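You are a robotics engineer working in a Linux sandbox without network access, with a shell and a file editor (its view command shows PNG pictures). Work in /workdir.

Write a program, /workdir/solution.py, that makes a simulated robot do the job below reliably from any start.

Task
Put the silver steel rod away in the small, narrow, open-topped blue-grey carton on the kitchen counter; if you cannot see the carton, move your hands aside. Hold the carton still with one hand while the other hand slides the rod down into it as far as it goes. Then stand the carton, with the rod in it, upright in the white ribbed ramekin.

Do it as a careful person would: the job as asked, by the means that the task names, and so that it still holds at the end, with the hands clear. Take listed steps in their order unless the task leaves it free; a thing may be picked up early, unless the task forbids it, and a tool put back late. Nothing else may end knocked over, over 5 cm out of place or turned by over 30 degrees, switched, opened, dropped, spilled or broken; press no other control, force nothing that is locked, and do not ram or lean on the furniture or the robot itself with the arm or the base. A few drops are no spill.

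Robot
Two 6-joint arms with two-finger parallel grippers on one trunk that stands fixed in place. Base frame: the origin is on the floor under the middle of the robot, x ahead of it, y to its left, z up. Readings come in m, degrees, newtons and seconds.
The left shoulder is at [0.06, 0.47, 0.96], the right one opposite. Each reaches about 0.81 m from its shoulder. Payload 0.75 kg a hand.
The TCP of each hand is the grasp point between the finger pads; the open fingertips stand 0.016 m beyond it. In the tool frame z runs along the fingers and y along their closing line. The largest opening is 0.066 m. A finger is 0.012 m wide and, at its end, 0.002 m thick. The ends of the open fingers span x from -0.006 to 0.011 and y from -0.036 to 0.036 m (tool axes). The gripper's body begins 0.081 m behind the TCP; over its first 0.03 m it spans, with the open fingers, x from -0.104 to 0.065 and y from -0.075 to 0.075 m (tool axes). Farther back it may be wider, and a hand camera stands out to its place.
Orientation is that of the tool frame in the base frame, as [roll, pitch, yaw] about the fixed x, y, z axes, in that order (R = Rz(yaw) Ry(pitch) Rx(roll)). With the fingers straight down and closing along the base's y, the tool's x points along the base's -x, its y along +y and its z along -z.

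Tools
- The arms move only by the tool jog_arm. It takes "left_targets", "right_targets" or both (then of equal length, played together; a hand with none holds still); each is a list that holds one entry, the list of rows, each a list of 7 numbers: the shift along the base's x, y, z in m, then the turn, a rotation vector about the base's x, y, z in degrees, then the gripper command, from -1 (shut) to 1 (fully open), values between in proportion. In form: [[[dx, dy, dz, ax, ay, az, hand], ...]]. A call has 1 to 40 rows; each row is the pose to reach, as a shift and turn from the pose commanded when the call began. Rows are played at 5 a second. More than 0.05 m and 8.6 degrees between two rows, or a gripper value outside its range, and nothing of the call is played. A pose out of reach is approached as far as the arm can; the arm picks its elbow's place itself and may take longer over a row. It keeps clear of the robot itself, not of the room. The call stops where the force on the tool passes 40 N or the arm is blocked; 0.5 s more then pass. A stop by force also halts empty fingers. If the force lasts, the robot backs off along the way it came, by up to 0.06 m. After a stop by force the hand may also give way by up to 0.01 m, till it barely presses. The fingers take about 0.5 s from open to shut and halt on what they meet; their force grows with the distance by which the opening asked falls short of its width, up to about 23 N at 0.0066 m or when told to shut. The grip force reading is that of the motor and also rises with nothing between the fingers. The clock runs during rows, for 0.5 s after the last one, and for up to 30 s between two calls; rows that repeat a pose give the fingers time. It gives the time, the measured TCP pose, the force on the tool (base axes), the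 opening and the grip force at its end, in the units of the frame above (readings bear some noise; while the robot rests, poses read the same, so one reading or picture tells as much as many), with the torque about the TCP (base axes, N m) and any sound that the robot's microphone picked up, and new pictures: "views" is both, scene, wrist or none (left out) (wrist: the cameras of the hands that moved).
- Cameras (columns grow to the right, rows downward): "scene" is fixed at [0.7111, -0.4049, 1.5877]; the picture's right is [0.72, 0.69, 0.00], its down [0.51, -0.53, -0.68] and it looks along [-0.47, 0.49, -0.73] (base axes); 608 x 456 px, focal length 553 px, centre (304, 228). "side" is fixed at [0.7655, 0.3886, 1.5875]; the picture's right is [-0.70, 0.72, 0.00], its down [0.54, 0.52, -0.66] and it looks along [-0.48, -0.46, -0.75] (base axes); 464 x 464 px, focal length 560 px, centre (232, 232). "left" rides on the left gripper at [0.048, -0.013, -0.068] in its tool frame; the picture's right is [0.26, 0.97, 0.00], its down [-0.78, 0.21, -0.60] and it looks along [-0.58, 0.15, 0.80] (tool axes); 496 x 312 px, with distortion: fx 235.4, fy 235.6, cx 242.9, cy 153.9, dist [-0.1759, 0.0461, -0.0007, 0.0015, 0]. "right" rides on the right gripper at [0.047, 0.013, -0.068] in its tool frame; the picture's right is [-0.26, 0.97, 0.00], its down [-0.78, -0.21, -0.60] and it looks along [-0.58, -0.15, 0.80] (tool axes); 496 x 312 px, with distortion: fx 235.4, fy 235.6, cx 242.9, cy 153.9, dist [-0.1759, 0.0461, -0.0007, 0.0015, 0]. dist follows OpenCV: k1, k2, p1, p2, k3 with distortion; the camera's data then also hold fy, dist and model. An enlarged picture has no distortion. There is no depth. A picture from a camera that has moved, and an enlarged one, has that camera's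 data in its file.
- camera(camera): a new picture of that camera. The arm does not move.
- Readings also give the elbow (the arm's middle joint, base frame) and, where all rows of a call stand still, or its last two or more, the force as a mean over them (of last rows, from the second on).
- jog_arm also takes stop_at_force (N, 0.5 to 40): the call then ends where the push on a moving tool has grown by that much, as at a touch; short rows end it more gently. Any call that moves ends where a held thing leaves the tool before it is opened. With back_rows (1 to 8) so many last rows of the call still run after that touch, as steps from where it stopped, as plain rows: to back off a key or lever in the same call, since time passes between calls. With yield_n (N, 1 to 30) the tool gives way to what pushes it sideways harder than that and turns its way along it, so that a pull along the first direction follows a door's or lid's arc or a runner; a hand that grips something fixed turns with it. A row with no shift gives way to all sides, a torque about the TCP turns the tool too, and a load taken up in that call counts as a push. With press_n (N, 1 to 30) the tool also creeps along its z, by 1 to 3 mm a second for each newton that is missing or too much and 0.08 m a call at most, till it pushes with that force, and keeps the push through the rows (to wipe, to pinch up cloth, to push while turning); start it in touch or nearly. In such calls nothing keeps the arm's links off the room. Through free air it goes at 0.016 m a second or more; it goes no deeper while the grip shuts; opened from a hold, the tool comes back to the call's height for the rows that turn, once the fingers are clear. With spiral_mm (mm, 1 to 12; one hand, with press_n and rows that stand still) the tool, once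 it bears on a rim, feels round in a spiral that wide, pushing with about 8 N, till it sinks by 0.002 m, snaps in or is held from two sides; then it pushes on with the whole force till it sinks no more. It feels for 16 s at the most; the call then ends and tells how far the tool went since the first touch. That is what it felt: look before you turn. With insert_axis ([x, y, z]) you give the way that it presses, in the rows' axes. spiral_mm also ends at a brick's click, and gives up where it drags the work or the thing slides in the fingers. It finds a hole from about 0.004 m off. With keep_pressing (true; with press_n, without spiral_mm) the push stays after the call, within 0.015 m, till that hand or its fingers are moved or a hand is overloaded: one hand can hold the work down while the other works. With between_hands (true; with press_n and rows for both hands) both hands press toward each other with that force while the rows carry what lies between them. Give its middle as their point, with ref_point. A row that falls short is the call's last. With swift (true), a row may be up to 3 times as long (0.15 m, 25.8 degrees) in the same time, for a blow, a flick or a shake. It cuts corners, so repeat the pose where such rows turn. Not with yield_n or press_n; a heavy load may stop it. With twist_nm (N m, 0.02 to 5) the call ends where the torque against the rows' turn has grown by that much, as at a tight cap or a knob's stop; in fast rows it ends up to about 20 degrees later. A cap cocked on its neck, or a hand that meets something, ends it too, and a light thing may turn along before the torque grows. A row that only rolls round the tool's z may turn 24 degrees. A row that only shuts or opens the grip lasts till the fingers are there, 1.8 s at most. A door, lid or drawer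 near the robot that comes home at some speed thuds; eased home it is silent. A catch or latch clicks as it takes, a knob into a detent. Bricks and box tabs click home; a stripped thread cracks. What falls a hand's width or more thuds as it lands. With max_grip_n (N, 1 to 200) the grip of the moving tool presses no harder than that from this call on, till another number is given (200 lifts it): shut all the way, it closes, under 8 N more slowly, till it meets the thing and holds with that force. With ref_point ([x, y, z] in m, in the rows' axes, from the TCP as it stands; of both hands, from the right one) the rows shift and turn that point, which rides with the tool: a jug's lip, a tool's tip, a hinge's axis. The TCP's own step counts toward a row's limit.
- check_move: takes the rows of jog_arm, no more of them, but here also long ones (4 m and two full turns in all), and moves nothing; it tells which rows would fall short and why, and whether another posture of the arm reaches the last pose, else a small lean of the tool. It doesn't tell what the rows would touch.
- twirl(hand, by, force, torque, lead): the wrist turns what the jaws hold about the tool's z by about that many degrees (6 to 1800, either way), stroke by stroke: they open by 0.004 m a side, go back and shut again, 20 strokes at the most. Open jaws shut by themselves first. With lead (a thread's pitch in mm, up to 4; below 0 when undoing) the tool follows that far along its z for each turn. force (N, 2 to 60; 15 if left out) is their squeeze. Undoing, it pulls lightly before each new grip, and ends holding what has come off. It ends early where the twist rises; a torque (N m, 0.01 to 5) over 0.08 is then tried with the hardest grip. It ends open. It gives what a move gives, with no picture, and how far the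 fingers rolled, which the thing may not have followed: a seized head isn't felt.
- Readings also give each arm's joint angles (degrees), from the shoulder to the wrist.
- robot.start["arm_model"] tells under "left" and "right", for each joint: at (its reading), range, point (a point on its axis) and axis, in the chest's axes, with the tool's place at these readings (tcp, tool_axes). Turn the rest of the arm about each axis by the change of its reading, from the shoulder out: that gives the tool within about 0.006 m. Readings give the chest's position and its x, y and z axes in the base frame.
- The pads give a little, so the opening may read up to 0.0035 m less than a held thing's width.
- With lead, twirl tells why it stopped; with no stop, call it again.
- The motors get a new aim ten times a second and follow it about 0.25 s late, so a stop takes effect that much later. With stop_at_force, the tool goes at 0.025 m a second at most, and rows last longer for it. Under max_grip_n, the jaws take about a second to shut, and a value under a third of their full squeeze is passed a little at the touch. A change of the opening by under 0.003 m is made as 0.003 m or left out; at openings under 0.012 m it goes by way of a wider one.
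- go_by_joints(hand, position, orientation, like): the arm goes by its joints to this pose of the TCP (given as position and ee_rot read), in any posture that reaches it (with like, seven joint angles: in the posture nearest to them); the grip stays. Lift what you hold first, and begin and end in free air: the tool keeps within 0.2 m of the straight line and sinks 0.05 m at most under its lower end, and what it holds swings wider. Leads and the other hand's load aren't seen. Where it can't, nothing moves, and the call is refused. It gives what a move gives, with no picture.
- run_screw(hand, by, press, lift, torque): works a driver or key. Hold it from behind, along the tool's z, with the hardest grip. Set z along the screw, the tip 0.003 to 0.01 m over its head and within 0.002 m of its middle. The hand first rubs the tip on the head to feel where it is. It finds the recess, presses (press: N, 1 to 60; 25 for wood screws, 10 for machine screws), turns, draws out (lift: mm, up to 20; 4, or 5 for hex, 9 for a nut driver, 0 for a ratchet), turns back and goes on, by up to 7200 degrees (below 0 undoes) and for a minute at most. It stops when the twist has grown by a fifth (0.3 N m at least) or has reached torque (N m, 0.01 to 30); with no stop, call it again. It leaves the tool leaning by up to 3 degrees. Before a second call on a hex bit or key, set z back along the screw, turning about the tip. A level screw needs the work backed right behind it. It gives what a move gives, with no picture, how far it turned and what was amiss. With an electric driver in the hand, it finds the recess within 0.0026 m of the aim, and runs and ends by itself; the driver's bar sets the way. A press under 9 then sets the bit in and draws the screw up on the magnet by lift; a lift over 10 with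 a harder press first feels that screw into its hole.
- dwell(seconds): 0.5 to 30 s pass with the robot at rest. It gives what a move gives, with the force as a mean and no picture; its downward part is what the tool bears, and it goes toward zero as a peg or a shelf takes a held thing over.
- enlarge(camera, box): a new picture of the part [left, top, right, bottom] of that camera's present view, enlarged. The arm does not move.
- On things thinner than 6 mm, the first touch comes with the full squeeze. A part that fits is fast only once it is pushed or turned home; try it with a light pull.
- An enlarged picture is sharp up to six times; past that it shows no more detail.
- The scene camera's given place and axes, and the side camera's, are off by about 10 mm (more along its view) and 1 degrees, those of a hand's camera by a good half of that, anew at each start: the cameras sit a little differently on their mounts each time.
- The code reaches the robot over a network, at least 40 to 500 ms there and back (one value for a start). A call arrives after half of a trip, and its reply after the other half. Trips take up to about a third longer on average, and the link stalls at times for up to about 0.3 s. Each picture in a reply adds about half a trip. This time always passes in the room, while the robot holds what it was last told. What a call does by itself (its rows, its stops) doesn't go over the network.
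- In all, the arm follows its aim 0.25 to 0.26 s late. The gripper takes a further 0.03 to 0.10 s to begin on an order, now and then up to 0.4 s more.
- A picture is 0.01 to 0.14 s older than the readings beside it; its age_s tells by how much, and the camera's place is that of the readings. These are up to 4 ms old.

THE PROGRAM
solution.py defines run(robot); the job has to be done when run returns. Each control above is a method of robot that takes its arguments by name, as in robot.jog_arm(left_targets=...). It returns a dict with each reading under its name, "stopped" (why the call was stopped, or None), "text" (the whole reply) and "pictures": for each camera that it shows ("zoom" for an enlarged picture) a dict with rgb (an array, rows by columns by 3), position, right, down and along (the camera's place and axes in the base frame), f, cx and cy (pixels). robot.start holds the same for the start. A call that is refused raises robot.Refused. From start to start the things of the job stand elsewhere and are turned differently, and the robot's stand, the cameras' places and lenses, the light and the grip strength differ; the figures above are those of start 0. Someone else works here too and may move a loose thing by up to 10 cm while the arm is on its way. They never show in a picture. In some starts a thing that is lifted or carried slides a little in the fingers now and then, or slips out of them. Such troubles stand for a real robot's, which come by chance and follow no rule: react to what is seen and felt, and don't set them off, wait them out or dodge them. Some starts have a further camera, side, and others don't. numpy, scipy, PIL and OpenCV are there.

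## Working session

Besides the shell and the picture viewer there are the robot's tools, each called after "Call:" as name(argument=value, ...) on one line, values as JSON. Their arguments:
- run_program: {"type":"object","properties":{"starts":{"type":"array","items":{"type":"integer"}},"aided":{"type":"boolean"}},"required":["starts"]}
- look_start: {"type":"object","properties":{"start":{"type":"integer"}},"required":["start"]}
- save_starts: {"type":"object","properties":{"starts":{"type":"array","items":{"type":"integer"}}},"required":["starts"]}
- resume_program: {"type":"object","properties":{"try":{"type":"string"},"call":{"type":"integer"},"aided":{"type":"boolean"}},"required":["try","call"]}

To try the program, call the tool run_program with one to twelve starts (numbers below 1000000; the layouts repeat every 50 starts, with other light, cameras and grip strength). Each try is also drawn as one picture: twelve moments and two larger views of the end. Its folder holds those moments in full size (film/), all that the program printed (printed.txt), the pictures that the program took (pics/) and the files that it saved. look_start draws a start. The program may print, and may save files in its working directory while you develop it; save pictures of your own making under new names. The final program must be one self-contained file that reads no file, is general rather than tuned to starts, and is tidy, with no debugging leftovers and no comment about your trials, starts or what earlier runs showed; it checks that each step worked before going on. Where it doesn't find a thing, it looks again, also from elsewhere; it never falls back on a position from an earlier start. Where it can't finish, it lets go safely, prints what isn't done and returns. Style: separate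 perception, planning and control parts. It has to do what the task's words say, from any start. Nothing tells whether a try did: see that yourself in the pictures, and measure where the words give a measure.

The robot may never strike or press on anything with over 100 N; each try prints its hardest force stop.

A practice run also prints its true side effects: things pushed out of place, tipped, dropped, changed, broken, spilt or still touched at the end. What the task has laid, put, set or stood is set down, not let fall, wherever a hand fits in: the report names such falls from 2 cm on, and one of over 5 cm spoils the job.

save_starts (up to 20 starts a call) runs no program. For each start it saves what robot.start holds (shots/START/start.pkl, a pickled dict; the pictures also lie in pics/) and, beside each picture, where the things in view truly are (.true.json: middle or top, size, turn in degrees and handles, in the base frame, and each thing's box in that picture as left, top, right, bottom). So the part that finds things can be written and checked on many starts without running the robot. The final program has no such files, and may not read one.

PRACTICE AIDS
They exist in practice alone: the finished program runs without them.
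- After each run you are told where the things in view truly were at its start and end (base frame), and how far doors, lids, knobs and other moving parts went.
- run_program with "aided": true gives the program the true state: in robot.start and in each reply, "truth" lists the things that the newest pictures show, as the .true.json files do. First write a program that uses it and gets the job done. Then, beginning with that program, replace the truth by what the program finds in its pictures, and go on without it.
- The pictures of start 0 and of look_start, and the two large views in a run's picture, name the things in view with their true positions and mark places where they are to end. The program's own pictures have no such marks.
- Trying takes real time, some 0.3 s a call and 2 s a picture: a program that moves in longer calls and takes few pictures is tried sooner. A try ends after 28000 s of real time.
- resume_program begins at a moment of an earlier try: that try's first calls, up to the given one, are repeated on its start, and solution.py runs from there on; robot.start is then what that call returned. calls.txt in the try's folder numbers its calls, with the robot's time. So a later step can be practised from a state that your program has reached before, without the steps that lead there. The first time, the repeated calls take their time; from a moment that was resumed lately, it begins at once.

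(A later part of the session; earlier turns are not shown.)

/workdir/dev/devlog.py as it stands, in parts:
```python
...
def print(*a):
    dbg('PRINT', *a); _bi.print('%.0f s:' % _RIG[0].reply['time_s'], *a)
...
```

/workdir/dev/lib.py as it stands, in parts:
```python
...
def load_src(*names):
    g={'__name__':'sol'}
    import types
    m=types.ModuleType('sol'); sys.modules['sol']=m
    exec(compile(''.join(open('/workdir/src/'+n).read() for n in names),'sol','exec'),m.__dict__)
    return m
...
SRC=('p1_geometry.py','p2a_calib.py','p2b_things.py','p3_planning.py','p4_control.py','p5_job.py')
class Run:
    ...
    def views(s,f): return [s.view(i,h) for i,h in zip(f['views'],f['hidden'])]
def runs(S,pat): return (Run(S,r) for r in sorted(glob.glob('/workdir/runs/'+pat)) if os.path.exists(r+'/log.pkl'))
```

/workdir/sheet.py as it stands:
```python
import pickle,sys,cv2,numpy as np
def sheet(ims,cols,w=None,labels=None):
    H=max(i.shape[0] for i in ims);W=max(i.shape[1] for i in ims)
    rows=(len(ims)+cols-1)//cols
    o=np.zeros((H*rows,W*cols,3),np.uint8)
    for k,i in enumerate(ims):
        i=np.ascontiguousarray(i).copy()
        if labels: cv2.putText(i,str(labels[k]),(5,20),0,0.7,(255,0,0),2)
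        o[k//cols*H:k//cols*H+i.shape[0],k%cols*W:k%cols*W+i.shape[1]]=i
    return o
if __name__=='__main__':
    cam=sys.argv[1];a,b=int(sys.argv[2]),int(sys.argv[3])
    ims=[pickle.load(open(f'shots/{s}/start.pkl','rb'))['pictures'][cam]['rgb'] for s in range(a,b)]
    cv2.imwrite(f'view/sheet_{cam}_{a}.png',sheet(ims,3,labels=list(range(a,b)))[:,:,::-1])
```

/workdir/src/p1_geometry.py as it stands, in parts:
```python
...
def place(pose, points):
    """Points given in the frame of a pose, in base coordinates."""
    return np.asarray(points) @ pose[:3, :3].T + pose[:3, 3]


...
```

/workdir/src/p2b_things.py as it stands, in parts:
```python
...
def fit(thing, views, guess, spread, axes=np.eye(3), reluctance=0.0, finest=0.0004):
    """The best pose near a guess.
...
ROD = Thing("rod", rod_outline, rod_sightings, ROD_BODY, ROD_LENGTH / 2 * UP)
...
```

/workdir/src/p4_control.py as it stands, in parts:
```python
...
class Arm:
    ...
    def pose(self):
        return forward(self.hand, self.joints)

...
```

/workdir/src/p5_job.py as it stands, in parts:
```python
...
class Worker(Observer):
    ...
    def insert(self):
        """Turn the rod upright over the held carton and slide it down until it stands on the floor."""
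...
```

```bash
cd /workdir; cat dev/devlog.py dev/lg.sh dev/lib.py dev/t26.py; ls dev runs shots | head -120
```

```text
# ---- development logging (not part of the final program) ----
import pickle as _pk, time as _tm, traceback as _tb, builtins as _bi, sys as _sys
_LOG = {'views': [], 'fits': [], 'worlds': []}
_RIG = []; _W = []
def dbg(*a):
    with open('dbg.txt', 'a') as f:
        _bi.print('%6.1f' % (_RIG[0].reply['time_s'] if _RIG else 0), *a, file=f)
def print(*a):
    dbg('PRINT', *a); _bi.print('%.0f s:' % _RIG[0].reply['time_s'], *a)
np.set_printoptions(suppress=True, precision=4, linewidth=200)
_init = Rig.__init__
def _i(self, robot): _init(self, robot); _RIG.append(self)
Rig.__init__ = _i
_call = Rig.call
_N = [0]; _TRUTH = {}
_NAMES = {'eyelet setter': 'rod', 'open eyelet setter carton': 'carton', 'ramekin': 'ramekin'}
def _c(self, tool, **a):
    r = _call(self, tool, **a); _N[0] += 1
    self.last = r
    if tool in ('camera', 'enlarge'):
        for t in r.get('truth') or []:
            if t['name'] in _NAMES and 'centre' in t: _TRUTH[_NAMES[t['name']]] = t
    if r.get('stopped'): dbg('STOPPED', r['text'][:400].replace('\n', ' | '))
    for l in r.get('text', '').split('\n'):
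        if 'sound' in l.lower() or 'heard' in l.lower(): dbg('SOUND', l)
    return r
Rig.call = _c
_cal = Rig.calibrated
def _cb(self, picture, camera):
    v = _cal(self, picture, camera)
    if picture is not self.robot.start['pictures']['scene']:
        v.call = _N[0]; v.index = len(_LOG['views']); v.truth = self.last.get('truth')
        _LOG['views'].append(v)
        for old in _LOG['views'][-30:-16]: old._features.clear()
    return v
Rig.calibrated = _cb
_follow = Arm.follow
def _f(self, path, pace):
    try: _follow(self, path, pace)
    finally:
        s, r = difference(forward(self.hand, path[-1]), self.pose)
        dbg('  #%d' % _N[0], self.hand, 'at', self.pose[:3, 3], 'miss', (s * 1000).round(1), np.degrees(r).round(1), 'F', self.rig.reply[self.hand + '_ft_force'], 'w', self.width, 'q', np.degrees(self.joints).round())
Arm.follow = _f
_fit = fit
def fit(thing, views, pose, spread, axes=np.eye(3), *a, **k):
    r = _fit(thing, views, pose, spread, axes, *a, **k)
    m0, m1 = place(pose, thing.middle), place(r.pose, thing.middle)
    who = [f.name for f in _tb.extract_stack() if f.name in ('confirm', 'check_hold', 'examine', 'search', 'pack', 'take', 'check_packed')][-1:]
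    t = _TRUTH.get(thing.name)
    dbg('    fit', *who, thing.name, [v.index for v in views], 'q %.2f seen %.2f m %.2f' % (r.quality, r.seen, r.merit), 'mid', m1, 'z', r.pose[:3, 2].round(3), 'yaw %.0f' % heading_of(r.pose[:3, 0]),
        'd', (1000 * (m1 - m0) @ axes).round(1), np.degrees(difference(pose, r.pose)[1] @ axes).round(1), *(['TRUE', (1000 * (m1 - t['centre'])).round(), t.get('yaw'), t.get('tilt')] if t else []))
    _LOG['fits'].append(dict(who=who, thing=thing.name, views=[v.index for v in views], hidden=[v.hidden_by for v in views], guess=pose, pose=r.pose, spread=spread, axes=axes, quality=r.quality, seen=r.seen, call=_N[0], truth=t))
    return r
def _trace(cls, name):
    f = getattr(cls, name)
    def g(self, *a, **k):
        d = lambda x: ('%s %s p%.0f w%.0f c%.1f' % (x.hand, x.thing.name, np.degrees(np.arcsin(np.clip(-x.offset[2, 2], -1, 1))), x.width * 1000, x.cost) if isinstance(x, Grasp) else getattr(x, 'hand', None) or getattr(x, 'name', ''))
        dbg('>', name, '#%d' % _N[0], getattr(self, 'hand', ''), *map(d, a))
        r = f(self, *a, **k)
        if name in ('feel_down', 'close'): dbg('<', name, r, self.width)
        return r
    setattr(cls, name, g)
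for _n in ('take', 'let_go', 'carry', 'insert', 'pack', 'deliver', 'move', 'put_back', 'withdraw', 'tour', 'find'): _trace(Worker, _n)
for _n in ('feel_down', 'close'): _trace(Arm, _n)
_plan_next = plan_next
def plan_next(world):
    _LOG['worlds'].append((world.front, world.clutter, {t.name: p for t, p in world.poses.items()}))
    dbg('front', world.front, 'clutter', np.unique(world.clutter[:, :2], axis=0).round(2).tolist())
    return _plan_next(world)
_run = run
def run(robot):
    t = _tm.process_time()
    try: _run(robot)
    finally:
        _LOG['views'] = [{k: x for k, x in v.__dict__.items() if not k.startswith('_')} for v in _LOG['views']]
        _LOG['errors'] = _RIG[0].calibration.errors if _RIG else None
        _LOG['truth'] = robot.start.get('truth')
        for v in _LOG['views']: v['rgb'] = cv2.imencode('.png', v['rgb'])[1]
        _pk.dump(_LOG, open('log.pkl', 'wb')); dbg('cpu', _tm.process_time() - t, 'calls', _N[0], 'pictures', len(_LOG['views']))
#!/bin/bash
# usage: lg.sh run from_time to_time [grep -v pattern]
awk -v a=$2 -v b=$3 '$1>=a && $1<=b' /workdir/runs/$1/dbg.txt | grep -v "fit search" | grep -Ev "${4:-ZZZZ}" | sed -E 's/  +/ /g; s/\[ /[/g; s/ \]/]/g; s/ F \[[^]]*\]//; s/ q \[[^]]*\]//' | cut -c1-${W:-185}
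import pickle,numpy as np,glob,cv2,sys,os,time
np.set_printoptions(suppress=True,precision=3,linewidth=200)
def load_src(*names):
    g={'__name__':'sol'}
    import types
    m=types.ModuleType('sol'); sys.modules['sol']=m
    exec(compile(''.join(open('/workdir/src/'+n).read() for n in names),'sol','exec'),m.__dict__)
    return m
sys.path.insert(0,'/workdir')
from sheet import sheet
def load_run(S,r):
    L=pickle.load(open(r+'/log.pkl','rb')); V=[]
    for d in L['views']:
        v=S.View.__new__(S.View); v.__dict__.update(d); v._features={}; V.append(v)
    if 'tint' not in L['views'][0]:
        P=S.MAP_POINTS[100:500:10,350:950:10]
        for v in V:
            e={h:L['errors'][{'left':6,'right':18}[h]:][:6] for h in S.HANDS}
            B=[]
            for h in S.HANDS:
                q=S.inverse(h,v.tools[h])+(e[h] if len(V) and any(v is w for w in V[:13]) else 0)
                b=S.arm_body(h,q,v.widths[h]); B.append(b[:S.FINGER_BALLS] if h==v.name else b)
            v.hidden_by=np.vstack(B)
        for n in ('scene','left','right'):
            c=[S.sample(S.blueness(v.rgb),v.project(P))[v.sees(P)] for v in V[:13] if v.name==n]
            for v in V:
                if v.name==n and c: v.tint=float(np.median(np.concatenate(c)))
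    L['V']=V
    T={}
    for t in (L['truth'] or [])+sum([v.truth or [] for v in V[:13]],[]): T.setdefault(t['name'],t)
    L['T']=T
    return L
SURVEYS=sorted(glob.glob('/workdir/runs/007_*')+glob.glob('/workdir/runs/010_*')+glob.glob('/workdir/runs/006_*'),key=lambda r:int(r.split('start')[-1]))
def show(ims,cols,labels=None,h=None,name='a'):
    ims=[cv2.cvtColor(i,cv2.COLOR_GRAY2RGB) if i.ndim==2 else i for i in ims]
    if h: ims=[cv2.resize(i,None,fx=h/i.shape[0],fy=h/i.shape[0],interpolation=cv2.INTER_AREA) for i in ims]
    cv2.imwrite(f'/workdir/view/{name}.png',sheet(ims,cols,labels=labels)[:,:,::-1])
def u8(a,lo,hi): return np.clip((a-lo)/(hi-lo)*255,0,255).astype(np.uint8)

def draw(S,v,thing,pose,im=None,col=(0,255,0),k=1):
    if im is None: im=cv2.resize((255*(v.rgb/255)**0.7).astype(np.uint8),None,fx=k,fy=k)
    o=thing.outline(np.linalg.solve(pose,v.pose)[:3,3],pose[2,:3]); o=o[o[:,6]>=0.8]
    P=S.place(pose,o[:,:3]); px=(v.project(P)+.5)*k-.5
    for p,s in zip(px,v.sees(P)):
        if abs(p).max()<1e4: cv2.circle(im,tuple(np.rint(p).astype(int)),1,col if s else (255,0,0),-1)
    return im
def true_poses(S,T):
    c=T['open eyelet setter carton']; r=T['eyelet setter']; m=T['ramekin']
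    return {S.CARTON:S.standing([*c['centre'][:2],0.89],c['yaw']),
      S.ROD:S.frame([r['centre'][0]+.06,r['centre'][1],0.8955],S.turn(1,-np.pi/2)), S.RAMEKIN:S.standing([*m['centre'][:2],0.89],0)}

SRC=('p1_geometry.py','p2a_calib.py','p2b_things.py','p3_planning.py','p4_control.py','p5_job.py')
class Run:
    def __init__(s,S,r):
        s.S=S; s.name=os.path.basename(r); s.L=pickle.load(open((r if '/' in r else '/workdir/runs/'+r)+'/log.pkl','rb')); s.fits=s.L['fits']
        s.things={t.name:t for t in (S.CARTON,S.ROD,S.RAMEKIN)}
    def view(s,i,hidden=None):
        S=s.S; v=S.View.__new__(S.View); v.__dict__.update(s.L['views'][i]); v.rgb=cv2.imdecode(v.rgb,1); v._features={}
        if hidden is not None: v.hidden_by=hidden
        return v
    def views(s,f): return [s.view(i,h) for i,h in zip(f['views'],f['hidden'])]
def runs(S,pat): return (Run(S,r) for r in sorted(glob.glob('/workdir/runs/'+pat)) if os.path.exists(r+'/log.pkl'))
import sys; sys.path.insert(0,'dev')
from lib import *
S=load_src(*SRC)
pat=sys.argv[1]; variants=eval(sys.argv[2]); rows=[]
for R in runs(S,pat):
    carton=None; seen=set(); n=0
    for f in R.fits:
        if f['thing']=='carton' and f['quality']>.35 and f['who'][0]!='search': carton=f['pose']; ct=f['truth']
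        if f['thing']=='rod' and f['guess'][2,2]<-.9 and f['who'][0] in('examine','pack') and len(f['views'])<3:
            key=(f['who'][0],f['truth']['tilt']//5,*np.round(carton[:2,3],2))
            if key in seen: continue
            V=R.views(f); seen.add(key); out=''; ms=[]
            for S.EV,S.CAP,S.NB in variants:
                r=max((S.fit(S.ROD,V,g,[.0015,.0015,.001,.025,.025,0],reluctance=.004) for g in S.leaning_rods(carton)),key=lambda r:r.merit)
                e=S.place(r.pose,S.ROD.middle)-S.place(carton,S.CARTON.middle)-f['truth']['centre']+np.array(ct['centre'])
                out+=' | %.2f %s'%(r.merit,'e%.0f'%(1000*np.linalg.norm(e)) if f['truth']['tilt']>150 else '  ')
            print('IN ' if f['truth']['tilt']>150 else 'out',f['who'][0][:4],R.name[4:],'s %.2f'%r.seen,out)
dev:
devlog.py
e0.pkl
e4.pkl
e7.pkl
kin.py
lg.sh
lib.py
m0.pkl
m4.pkl
m7.pkl
matches.pkl
reg.py
showdbg.py
t1.py
t10.py
t11.py
t12.py
t13.py
t14.py
t15.py
t16.py
t17.py
t18.py
t19.py
t2.py
t20.py
t21.py
t22.py
t23.py
t24.py
t25.py
t26.py
t27.py
t28.py
t3.py
t4.py
t5.py
t6.py
t7.py
t8.py
t9.py
task_a.py
task_b.py
task_c.py
vs.py

runs:
003_start0
004_start0
004_start4
004_start7
005_start0
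005_start7
006_start24
006_start36
007_start0
007_start1
007_start2
007_start3
007_start5
007_start8
008_start0
009_start0
009_start3
010_start10
010_start11
010_start12
010_start13
010_start14
010_start15
010_start16
010_start17
010_start4
010_start6
010_start7
010_start9
011_start15
012_start2
012_start24
013_start0
013_start1
013_start3
013_start4
013_start5
013_start6

shots:
0
1
10
11
12
13
14
15
16
17
18
19
2
20
21
22
23
24
25
26
27
28
29
3
30
31
32
33
34
35
36
37
```

```bash
cd /workdir; ls runs/013_start0 runs/013_start0/film; cat runs/013_start0/printed.txt; cat shots/0/*.true.json | head -c 1500; ls shots/0 shots/0/pics; df -h /workdir | tail -1
```

```text
runs/013_start0:
calls.txt
dbg.txt
film
film.png
log.pkl
pics
printed.txt
solution.py

runs/013_start0/film:
00_0s.png
01_30s.png
02_65s.png
03_101s.png
04_122s.png
05_155s.png
06_197s.png
07_248s.png
08_304s.png
09_399s.png
10_468s.png
11_539s.png
538 s: The rod is in the carton, and the carton stands in the ramekin.
shots/0:
pics
start.pkl

shots/0/pics:
000_left.json
000_left.png
000_left.true.json
000_right.json
000_right.png
000_right.true.json
000_scene.json
000_scene.png
000_scene.true.json
000_side.json
000_side.png
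000_side.true.json
/dev/vda        252G  2.9G   79G   4% /cat: 'shots/0/*.true.json': No such file or directory
```

View /workdir/start0/pics/000_scene.png

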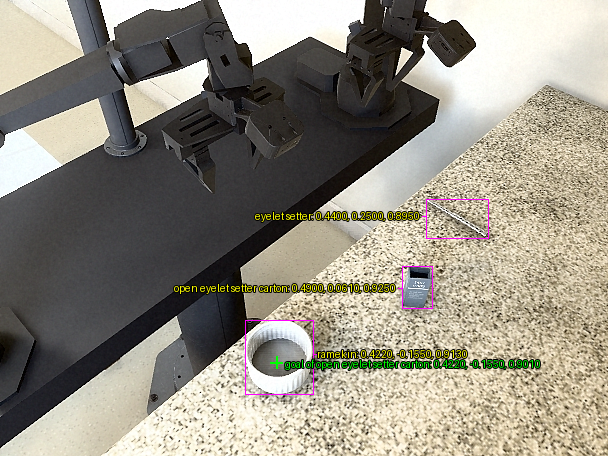

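```bash
cd /workdir; cat > dev/t29.py <<'E'
import sys; sys.path.insert(0,'dev')
from lib import *
S=load_src(*SRC)
pat=sys.argv[1]; whos=sys.argv[2].split(',')
for R in runs(S,pat):
    for f in R.fits:
        if f['thing']!='rod' or f['who'][0] not in whos: continue
        if f['who'][0]=='examine' and f['guess'][2,2]<-.9: continue
        V=R.views(f); t=f['truth']
        r=S.fit(S.ROD,V,f['guess'],f['spread'],f['axes'],reluctance={'check_hold':.015,'take':.01}.get(f['who'][0],0))
        e=1000*(S.place(r.pose,S.ROD.middle)-t['centre']) if t else None
        old=f['quality']*f['seen']/(f['seen']+.3)
        print(R.name[4:],f['who'][0][:5],f['call'],[v.name[0] for v in V],'old %.2f new %.2f seen %.2f'%(old,r.merit,r.seen),'e',e.round() if t else None,'z',r.pose[:3,2].round(2),t and (t.get('yaw'),t.get('tilt')))
E
python dev/t29.py '013_*' examine,confirm,take 2>&1 | cut -c1-150
```

```text
start0 exami 82 ['s'] old 0.26 new 0.34 seen 1.00 e [1. 1. 0.] z [1.   0.01 0.  ] (-90.0, 90)
start0 exami 82 ['s'] old 0.29 new 0.37 seen 1.00 e [ 1. -1.  0.] z [-1. -0. -0.] (-90.0, 90)
start0 exami 83 ['s'] old 0.07 new 0.08 seen 0.62 e [ -24. -351.    0.] z [-0.88  0.47  0.  ] (-90.0, 90)
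start0 exami 83 ['s'] old 0.06 new 0.12 seen 0.55 e [ -25. -352.    0.] z [ 0.87 -0.49 -0.  ] (-90.0, 90)
start0 exami 130 ['s'] old 0.29 new 0.38 seen 1.00 e [ 1. -1.  0.] z [-1. -0.  0.] (-90.0, 90)
start0 confi 151 ['s', 'l'] old 0.37 new 0.47 seen 1.69 e [ 1. -1.  0.] z [-1.   -0.01  0.  ] (-90.0, 90)
start0 confi 151 ['s', 'l'] old 0.27 new 0.36 seen 1.69 e [1. 0. 0.] z [ 1.    0.01 -0.  ] (-90.0, 90)
start0 confi 155 ['s', 'l'] old 0.36 new 0.46 seen 1.62 e [ 1. -1.  0.] z [-1.   -0.01  0.  ] (-90.0, 90)
start0 confi 155 ['s', 'l'] old 0.27 new 0.34 seen 1.63 e [ 1. -1.  0.] z [ 1.   -0.05 -0.  ] (-90.0, 90)
start0 take 161 ['s', 'l'] old 0.29 new 0.35 seen 1.36 e [ 1. -1. -0.] z [-1. -0.  0.] (-90.0, 90)
start0 exami 231 ['s'] old 0.11 new 0.11 seen 1.00 e [-201.  288.  -66.] z [ 0.03 -1.    0.  ] (180.0, 174)
start0 exami 231 ['s'] old 0.10 new 0.11 seen 1.00 e [-201.  283.  -66.] z [ 0.02  1.   -0.  ] (180.0, 174)
start0 exami 232 ['s'] old 0.08 new 0.09 seen 0.57 e [ -1.  61. -66.] z [-0.87  0.49  0.  ] (180.0, 174)
start0 exami 232 ['s'] old 0.06 new 0.12 seen 0.57 e [ -3.  61. -66.] z [ 0.87 -0.49 -0.  ] (180.0, 174)
start1 exami 38 ['s'] old 0.30 new 0.39 seen 1.00 e [ 4. -1.  0.] z [-1.  0.  0.] (-90.0, 90)
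start1 exami 38 ['s'] old 0.23 new 0.29 seen 1.00 e [ 3. -1.  0.] z [ 1.   -0.03 -0.  ] (-90.0, 90)
start1 exami 39 ['s'] old 0.07 new 0.14 seen 0.73 e [ 163. -208.    0.] z [0.29 0.96 0.  ] (-90.0, 90)
start1 exami 39 ['s'] old 0.06 new 0.14 seen 0.76 e [ 162. -211.    0.] z [-0.27 -0.96 -0.  ] (-90.0, 90)
start1 exami 79 ['s'] old 0.30 new 0.39 seen 1.00 e [ 4. -1.  0.] z [-1.  0.  0.] (-90.0, 90)
start1 confi 97 ['s', 'l'] old 0.35 new 0.43 seen 1.56 e [ 5. -1.  0.] z [-1. -0.  0.] (-90.0, 90)
start1 confi 97 ['s', 'l'] old 0.27 new 0.32 seen 1.56 e [ 4. -1.  0.] z [ 1.   -0.04 -0.  ] (-90.0, 90)
start1 confi 101 ['s', 'l'] old 0.06 new 0.09 seen 1.07 e [ -5. -98.  -1.] z [-0.99 -0.12  0.  ] (-143.0, 90)
start1 exami 114 ['s'] old 0.06 new 0.08 seen 1.00 e [   6. -111.   -1.] z [-1.   -0.04  0.  ] (-143.0, 90)
start1 exami 115 ['s'] old 0.29 new 0.40 seen 1.00 e [ 4. -1. -1.] z [-0.61  0.79  0.  ] (-143.0, 90)
start1 exami 115 ['s'] old 0.22 new 0.29 seen 1.00 e [ 3. -3. -1.] z [ 0.61 -0.79 -0.  ] (-143.0, 90)
start1 exami 116 ['s'] old 0.09 new 0.18 seen 1.00 e [-80. -88.  -1.] z [ 0. -1.  0.] (-143.0, 90)
start1 exami 116 ['s'] old 0.08 new 0.18 seen 1.00 e [-81. -87.  -1.] z [ 0.05  1.   -0.  ] (-143.0, 90)
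start1 confi 135 ['s', 'l'] old 0.32 new 0.43 seen 1.63 e [ 4. -1. -1.] z [-0.61  0.79  0.  ] (-143.0, 90)
start1 confi 135 ['s', 'l'] old 0.25 new 0.32 seen 1.64 e [ 5. -1. -1.] z [ 0.57 -0.82 -0.  ] (-143.0, 90)
start1 confi 139 ['s', 'l'] old 0.31 new 0.40 seen 1.49 e [ 4. -1. -1.] z [-0.61  0.79  0.  ] (-143.0, 90)
start1 confi 139 ['s', 'l'] old 0.26 new 0.33 seen 1.50 e [ 5. -1. -1.] z [ 0.58 -0.81 -0.  ] (-143.0, 90)
start1 take 144 ['s', 'l'] old 0.25 new 0.31 seen 1.16 e [ 5. -2. -1.] z [-0.62  0.78 -0.  ] (-143.0, 90)
start3 exami 38 ['s'] old 0.34 new 0.45 seen 1.00 e [0. 0. 0.] z [-1.   -0.01  0.  ] (-90.0, 90)
start3 exami 38 ['s'] old 0.30 new 0.39 seen 1.00 e [ 0. -1.  0.] z [ 1.    0.04 -0.  ] (-90.0, 90)
start3 exami 39 ['s'] old 0.10 new 0.10 seen 1.00 e [-162. -237.    0.] z [-0.02  1.    0.  ] (-90.0, 90)
start3 exami 39 ['s'] old 0.10 new 0.10 seen 1.00 e [-162. -235.    0.] z [-0.02 -1.   -0.  ] (-90.0, 90)
start3 exami 77 ['s'] old 0.34 new 0.44 seen 1.00 e [ 0. -0.  0.] z [-1.  0.  0.] (-90.0, 90)
start3 confi 97 ['s', 'l'] old 0.40 new 0.51 seen 1.68 e [ 0. -0.  0.] z [-1.  0.  0.] (-90.0, 90)
start3 confi 97 ['s', 'l'] old 0.32 new 0.40 seen 1.68 e [-0. -0.  0.] z [ 1.    0.04 -0.  ] (-90.0, 90)
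start3 confi 101 ['s', 'l'] old 0.40 new 0.50 seen 1.61 e [0. 0. 0.] z [-1.  0.  0.] (-90.0, 90)
start3 confi 101 ['s', 'l'] old 0.32 new 0.40 seen 1.61 e [ 0. -0.  0.] z [ 1.    0.04 -0.  ] (-90.0, 90)
start3 take 107 ['s', 'l'] old 0.33 new 0.39 seen 1.26 e [ 0. -0. -0.] z [-1.   -0.01  0.  ] (-90.0, 90)
start3 exami 175 ['s'] old 0.09 new 0.11 seen 1.00 e [-294.  154.  -66.] z [-0.02  1.    0.  ] (170.0, 171)
start3 exami 175 ['s'] old 0.10 new 0.10 seen 1.00 e [-294.  156.  -66.] z [-0.02 -1.   -0.  ] (170.0, 171)
start3 exami 176 ['s'] old 0.09 new 0.14 seen 1.00 e [-219.   28.  -66.] z [0.07 1.   0.  ] (170.0, 171)
start3 exami 176 ['s'] old 0.09 new 0.15 seen 1.00 e [-219.   31.  -66.] z [-0.06 -1.   -0.  ] (170.0, 171)
start4 exami 38 ['s'] old 0.28 new 0.37 seen 1.00 e [-0. -3.  0.] z [1.   0.04 0.  ] (-90.0, 90)
start4 exami 38 ['s'] old 0.33 new 0.42 seen 1.00 e [ 3. -2.  0.] z [-1.  0. -0.] (-90.0, 90)
start4 exami 39 ['s'] old 0.12 new 0.13 seen 1.00 e [-122. -233.    0.] z [-0.02  1.    0.  ] (-90.0, 90)
start4 exami 39 ['s'] old 0.11 new 0.12 seen 1.00 e [-123. -233.    0.] z [-0.02 -1.   -0.  ] (-90.0, 90)
start4 exami 81 ['s'] old 0.34 new 0.43 seen 1.00 e [ 3. -2.  0.] z [-1.  0.  0.] (-90.0, 90)
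start4 confi 102 ['s', 'l'] old 0.39 new 0.48 seen 1.64 e [ 3. -2.  0.] z [-1.  0.  0.] (-90.0, 90)
start4 confi 102 ['s', 'l'] old 0.32 new 0.40 seen 1.64 e [ 2. -3.  0.] z [ 1.    0.04 -0.  ] (-90.0, 90)
start4 confi 106 ['s', 'l'] old 0.39 new 0.48 seen 1.56 e [ 3. -2.  0.] z [-1. -0.  0.] (-90.0, 90)
start4 confi 106 ['s', 'l'] old 0.31 new 0.39 seen 1.58 e [ 5. -3.  0.] z [ 1.    0.04 -0.  ] (-90.0, 90)
start4 take 111 ['s', 'l'] old 0.30 new 0.33 seen 1.06 e [ 3. -3. -1.] z [-1.  0. -0.] (-90.0, 90)
start4 exami 128 ['s'] old 0.32 new 0.40 seen 1.00 e [ 3. -3. -1.] z [-1.    0.04  0.  ] (-92.0, 90)
start4 confi 147 ['s', 'l'] old 0.39 new 0.47 seen 1.64 e [ 3. -3. -1.] z [-1.    0.04  0.  ] (-92.0, 90)
start4 confi 147 ['s', 'l'] old 0.31 new 0.39 seen 1.63 e [ 2. -2. -1.] z [ 1.   -0.03 -0.  ] (-92.0, 90)
start4 confi 151 ['s', 'l'] old 0.37 new 0.45 seen 1.55 e [ 3. -3. -1.] z [-1.    0.04  0.  ] (-92.0, 90)
start4 confi 151 ['s', 'l'] old 0.29 new 0.36 seen 1.56 e [ 4. -2. -1.] z [ 1.   -0.03 -0.  ] (-92.0, 90)
start4 take 157 ['s', 'l'] old 0.29 new 0.34 seen 1.04 e [ 2. -3. -1.] z [-1.    0.04 -0.  ] (-93.0, 90)
start4 exami 227 ['s'] old 0.12 new 0.13 seen 1.00 e [-245.  253.  -66.] z [-0.02  1.    0.  ] (167.0, 171)
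start4 exami 227 ['s'] old 0.11 new 0.12 seen 1.00 e [-244.  253.  -66.] z [-0.02 -1.   -0.  ] (167.0, 171)
start4 exami 228 ['s'] old 0.11 new 0.12 seen 1.00 e [-245.    8.  -66.] z [-0.02 -1.    0.  ] (167.0, 171)
start4 exami 228 ['s'] old 0.10 new 0.11 seen 1.00 e [-245.   10.  -66.] z [-0.02  1.   -0.  ] (167.0, 171)
start5 exami 38 ['s'] old 0.29 new 0.38 seen 1.00 e [-7.  4.  0.] z [1.   0.08 0.  ] (-90.0, 90)
start5 exami 38 ['s'] old 0.30 new 0.40 seen 1.00 e [-7.  4.  0.] z [-1.   -0.02 -0.  ] (-90.0, 90)
start5 exami 39 ['s'] old 0.14 new 0.27 seen 0.61 e [108.  62.   0.] z [ 0.04 -1.    0.  ] (-90.0, 90)
start5 exami 39 ['s'] old 0.20 new 0.28 seen 0.62 e [108.  46.   0.] z [ 0.03  1.   -0.  ] (-90.0, 90)
start5 exami 77 ['s'] old 0.30 new 0.40 seen 1.00 e [-7.  4.  0.] z [-1.   -0.02  0.  ] (-90.0, 90)
start5 confi 95 ['s', 'l'] old 0.35 new 0.48 seen 1.39 e [-7.  4.  0.] z [-1.   -0.02  0.  ] (-90.0, 90)
start5 confi 95 ['s', 'l'] old 0.28 new 0.36 seen 1.39 e [-7.  4.  0.] z [ 1.   -0.02 -0.  ] (-90.0, 90)
start5 confi 99 ['s', 'l'] old 0.35 new 0.47 seen 1.34 e [-6.  4.  0.] z [-1.   -0.02  0.  ] (-90.0, 90)
start5 confi 99 ['s', 'l'] old 0.27 new 0.38 seen 1.37 e [-3.  4.  0.] z [ 1.    0.08 -0.  ] (-90.0, 90)
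start5 take 104 ['s', 'l'] old 0.31 new 0.37 seen 1.09 e [-7.  4. -0.] z [-1.   -0.03  0.  ] (-90.0, 90)
start5 exami 181 ['s'] old 0.15 new 0.21 seen 0.50 e [  3.  36. -58.] z [-0.04 -1.    0.  ] (159.0, 173)
start5 exami 181 ['s'] old 0.16 new 0.20 seen 0.60 e [  6.  37. -58.] z [ 0.02  1.   -0.  ] (159.0, 173)
start5 exami 182 ['s'] old 0.14 new 0.15 seen 0.71 e [  8.  63. -58.] z [ 0.09 -1.    0.  ] (159.0, 173)
start5 exami 182 ['s'] old 0.10 new 0.15 seen 0.61 e [  6.  51. -58.] z [ 0.12  0.99 -0.  ] (159.0, 173)
start5 exami 270 ['s'] old 0.13 new 0.15 seen 0.76 e [-169. -382.  -58.] z [-0.05  1.    0.  ] (158.0, 172)
start5 exami 270 ['s'] old 0.14 new 0.14 seen 0.97 e [-173. -375.  -58.] z [ 0.03 -1.   -0.  ] (158.0, 172)
start5 exami 271 ['s'] old 0.12 new 0.15 seen 0.66 e [ 11.  50. -58.] z [0.14 0.99 0.  ] (158.0, 172)
start5 exami 271 ['s'] old 0.13 new 0.19 seen 0.55 e [  9.  51. -58.] z [-0.02 -1.   -0.  ] (158.0, 172)
start5 exami 302 ['r', 'r', 'r', 's'] old 0.13 new 0.19 seen 3.44 e [-182.  107.  -58.] z [ 0.01 -1.    0.  ] (158.0, 172)
start5 exami 302 ['r', 'r', 'r', 's'] old 0.12 new 0.15 seen 3.55 e [-183.  126.  -58.] z [-0.03  1.   -0.  ] (158.0, 172)
start5 exami 302 ['r', 'r', 'r'] old 0.14 new 0.18 seen 3.00 e [ 230. -431.  -58.] z [-0.15  0.99  0.  ] (158.0, 172)
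start5 exami 302 ['r', 'r', 'r'] old 0.13 new 0.17 seen 3.00 e [ 225. -432.  -58.] z [ 0.21 -0.98 -0.  ] (158.0, 172)
start5 exami 307 ['s'] old 0.13 new 0.15 seen 0.79 e [-169. -379.  -58.] z [-0.05  1.    0.  ] (158.0, 172)
start5 exami 307 ['s'] old 0.14 new 0.15 seen 0.86 e [-173. -377.  -58.] z [ 0.03 -1.   -0.  ] (158.0, 172)
start5 exami 308 ['s'] old 0.16 new 0.20 seen 0.62 e [ 11.  36. -58.] z [0.01 1.   0.  ] (158.0, 172)
start5 exami 308 ['s'] old 0.15 new 0.26 seen 0.55 e [  9.  34. -58.] z [-0.02 -1.   -0.  ] (158.0, 172)
start5 exami 338 ['l'] old 0.22 new 0.27 seen 1.00 e [-265. -530.  -58.] z [-0.99  0.11  0.  ] (158.0, 172)
start5 exami 338 ['l'] old 0.21 new 0.24 seen 1.00 e [-263. -527.  -58.] z [ 1.   -0.05 -0.  ] (158.0, 172)
start5 exami 338 ['l'] old 0.22 new 0.27 seen 1.00 e [-265. -530.  -58.] z [-0.99  0.11  0.  ] (158.0, 172)
start5 exami 338 ['l'] old 0.21 new 0.21 seen 1.00 e [-268. -522.  -58.] z [ 0.99  0.15 -0.  ] (158.0, 172)
start5 exami 343 ['s'] old 0.16 new 0.20 seen 0.61 e [ 11.  36. -58.] z [0.01 1.   0.  ] (158.0, 172)
start5 exami 343 ['s'] old 0.14 new 0.27 seen 0.55 e [  9.  35. -58.] z [-0.02 -1.   -0.  ] (158.0, 172)
start5 exami 344 ['s'] old 0.11 new 0.15 seen 0.54 e [  9.  51. -58.] z [0.09 1.   0.  ] (158.0, 172)
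start5 exami 344 ['s'] old 0.13 new 0.20 seen 0.56 e [  9.  51. -58.] z [-0.02 -1.   -0.  ] (158.0, 172)
start5 exami 375 ['r', 'r', 'r', 's'] old 0.12 new 0.17 seen 3.38 e [ 210. -373.  -58.] z [ 0.29 -0.96  0.  ] (158.0, 172)
start5 exami 375 ['r', 'r', 'r', 's'] old 0.13 new 0.20 seen 3.43 e [ 205. -366.  -58.] z [-0.19  0.98 -0.  ] (158.0, 172)
start5 exami 375 ['r', 'r', 'r'] old 0.14 new 0.19 seen 3.00 e [ 228. -431.  -58.] z [-0.11  0.99  0.  ] (158.0, 172)
start5 exami 375 ['r', 'r', 'r'] old 0.13 new 0.17 seen 3.00 e [ 224. -431.  -58.] z [ 0.2  -0.98 -0.  ] (158.0, 172)
start6 exami 38 ['s'] old 0.35 new 0.45 seen 1.00 e [-1.  1.  0.] z [-1.   -0.01  0.  ] (-90.0, 90)
start6 exami 38 ['s'] old 0.27 new 0.35 seen 1.00 e [-2.  1.  0.] z [ 1.   -0.03 -0.  ] (-90.0, 90)
start6 exami 39 ['s'] old 0.07 new 0.17 seen 0.68 e [ 223. -107.    0.] z [ 0.2  -0.98  0.  ] (-90.0, 90)
start6 exami 39 ['s'] old 0.10 new 0.13 seen 0.62 e [ 227. -103.    0.] z [-0.16  0.99 -0.  ] (-90.0, 90)
start6 exami 80 ['s'] old 0.34 new 0.44 seen 1.00 e [-2.  1.  0.] z [-1.   -0.01  0.  ] (-90.0, 90)
start6 confi 101 ['s', 'l'] old 0.37 new 0.44 seen 1.23 e [-1.  1.  0.] z [-1. -0.  0.] (-90.0, 90)
start6 confi 101 ['s', 'l'] old 0.26 new 0.31 seen 1.24 e [-1.  1.  0.] z [ 1.   -0.02 -0.  ] (-90.0, 90)
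start6 confi 105 ['s', 'l'] old 0.38 new 0.45 seen 1.17 e [-1.  1.  0.] z [-1. -0.  0.] (-90.0, 90)
start6 confi 105 ['s', 'l'] old 0.28 new 0.33 seen 1.17 e [-2.  1.  0.] z [ 1.   -0.04 -0.  ] (-90.0, 90)
start6 take 111 ['s', 'l'] old 0.30 new 0.35 seen 1.11 e [-1.  1. -0.] z [-1.   -0.01  0.  ] (-90.0, 90)
```

```bash
cd /workdir; cat > dev/t30.py <<'E'
import sys; sys.path.insert(0,'dev')
from lib import *
from collections import defaultdict
S=load_src(*SRC)
D=defaultdict(list)
for pat in sys.argv[1:]:
  for R in runs(S,pat):
    for f in R.fits:
        t=f['truth']
        if not t or f['who'][0]=='search': continue
        th=R.things[f['thing']]
        e=1000*np.linalg.norm((S.place(f['pose'],th.middle)-t['centre'])[:2])
        m=f['quality']*f['seen']/(f['seen']+.3)
        D[f['thing'],f['who'][0],'T' if e<12 else 'F'].append((round(m,2),round(f['seen'],1)))
for k in sorted(D):
    v=sorted(D[k]); 
    print(k,len(v),' '.join('%.2f/%.1f'%x for x in (v[:9] if k[2]=='T' else v[::-1][:9])),'med %.2f'%np.median([x[0] for x in v]))
E
python dev/t30.py '013_*' '012_*'; python dev/t29.py '013_*' check_hold | awk '{print $1,$3,$4,$5,$6,$7,$8,$9,$10,$11,$12,$13,$14,$15,$16,$17,$18,$19,$20,$21}' | cut -c1-120
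```

```text
('carton', 'check_hold', 'T') 34 0.15/0.8 0.26/0.6 0.27/0.6 0.29/0.7 0.32/1.4 0.34/1.4 0.35/0.7 0.36/1.3 0.37/0.9 med 0.40
('carton', 'confirm', 'T') 40 0.25/0.9 0.35/0.8 0.36/1.0 0.37/0.9 0.38/1.2 0.40/1.3 0.42/1.5 0.43/1.2 0.43/1.6 med 0.48
('carton', 'examine', 'F') 4 0.15/1.0 0.10/0.8 0.08/0.9 0.06/1.0 med 0.09
('carton', 'examine', 'T') 29 0.34/0.8 0.35/0.9 0.38/0.9 0.39/0.7 0.39/1.0 0.40/1.0 0.41/0.8 0.41/0.8 0.42/0.9 med 0.44
('carton', 'take', 'T') 20 0.13/0.7 0.28/0.8 0.32/1.4 0.34/0.8 0.34/1.5 0.36/1.5 0.38/1.0 0.38/1.5 0.38/1.5 med 0.39
('ramekin', 'confirm', 'T') 15 0.14/0.3 0.16/0.2 0.22/0.4 0.27/1.0 0.30/0.5 0.30/1.0 0.32/0.7 0.33/0.7 0.33/0.8 med 0.33
('ramekin', 'examine', 'F') 32 0.12/1.0 0.10/0.8 0.09/1.0 0.09/1.0 0.09/1.0 0.08/1.0 0.08/0.8 0.08/0.8 0.07/1.0 med 0.07
('ramekin', 'examine', 'T') 51 0.00/0.0 0.00/0.0 0.13/0.1 0.13/0.1 0.16/0.2 0.16/0.2 0.22/0.4 0.22/0.4 0.22/0.4 med 0.30
('rod', 'check_hold', 'T') 18 0.24/1.2 0.24/1.3 0.26/1.1 0.26/1.4 0.26/1.4 0.27/1.4 0.27/2.0 0.28/1.1 0.28/1.3 med 0.28
('rod', 'confirm', 'F') 1 0.06/1.0 med 0.06
('rod', 'confirm', 'T') 30 0.25/1.6 0.26/1.2 0.26/1.5 0.27/1.3 0.27/1.6 0.27/1.6 0.27/1.7 0.28/1.2 0.28/1.4 med 0.32
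('rod', 'examine', 'F') 74 0.22/1.0 0.22/1.0 0.21/1.0 0.21/1.0 0.20/0.6 0.16/0.5 0.16/0.5 0.16/0.4 0.15/0.9 med 0.11
('rod', 'examine', 'T') 36 0.08/0.5 0.08/0.5 0.09/0.8 0.10/0.5 0.11/2.2 0.11/2.3 0.12/0.6 0.14/0.5 0.16/2.0 med 0.27
('rod', 'pack', 'F') 1 0.15/0.7 med 0.15
('rod', 'pack', 'T') 5 0.19/0.4 0.19/1.0 0.21/1.0 0.24/1.0 0.24/1.0 med 0.21
('rod', 'take', 'T') 7 0.25/1.2 0.29/1.0 0.29/1.4 0.30/1.1 0.30/1.1 0.31/1.1 0.33/1.3 med 0.30
start0 164 ['s', 'l'] old 0.27 new 0.37 seen 1.38 e [ 2. -2. 1.] z [-1. 0. 0.01] (-90.0,
start0 176 ['s', 'l', 'r'] old 0.29 new 0.41 seen 2.19 e [ 3. -1. 1.] z [-0.01 0.01 -1.
start0 184 ['s', 'l', 'r'] old 0.28 new 0.42 seen 1.97 e [ 2. -1. 0.] z [-0. 0.01 -1.
start1 147 ['s', 'l'] old 0.24 new 0.32 seen 1.17 e [ 5. -2. 0.] z [-0.62 0.79 -0. ]
start1 159 ['s', 'l', 'r'] old 0.26 new 0.35 seen 1.54 e [ 3. -3. 0.] z [-0.01 -0.04 -1.
start1 165 ['s', 'l', 'r'] old 0.24 new 0.34 seen 1.39 e [ 3. -3. 0.] z [ 0.01 0.01
start3 110 ['s', 'l'] old 0.28 new 0.36 seen 1.25 e [ 1. 0. -0.] z [-1. -0.01 -0.01] (-90.0,
start3 120 ['s', 'l', 'r'] old 0.27 new 0.38 seen 2.08 e [ 0. -2. 4.] z [-0. 0.01 -1.
start3 128 ['s', 'l', 'r'] old 0.30 new 0.43 seen 1.75 e [ 0. -1. -1.] z [ 0. -0.03
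start4 160 ['s', 'l'] old 0.26 new 0.34 seen 1.05 e [ 3. -2. -0.] z [-1. 0.05 -0. ]
start4 170 ['s', 'l', 'r'] old 0.31 new 0.47 seen 2.13 e [ 2. -2. -0.] z [-0.01 -0. -1.
start4 179 ['s', 'l', 'r'] old 0.30 new 0.46 seen 1.94 e [ 2. -3. -0.] z [-0.01 -0. -1.
start5 107 ['s', 'l'] old 0.26 new 0.37 seen 1.34 e [-6. 4. 0.] z [-1. -0.02 0.01] (-90.0, 90)
start5 117 ['s', 'l', 'r'] old 0.30 new 0.44 seen 1.85 e [-4. 6. -1.] z [-0. -0.02 -1. ]
start5 122 ['s', 'l', 'r'] old 0.30 new 0.39 seen 1.49 e [-4. 7. -1.] z [ 0.01 -0. -1.
start6 114 ['s', 'l'] old 0.28 new 0.37 seen 1.11 e [-1. 1. 0.] z [-1. -0. 0.] (-90.0, 90)
start6 124 ['s', 'l', 'r'] old 0.32 new 0.42 seen 1.63 e [-0. 1. -1.] z [-0.01 -0.02 -1. ]
start6 129 ['s', 'l', 'r'] old 0.33 new 0.41 seen 1.36 e [-1. 1. -1.] z [ 0.01 -0. -1.
```

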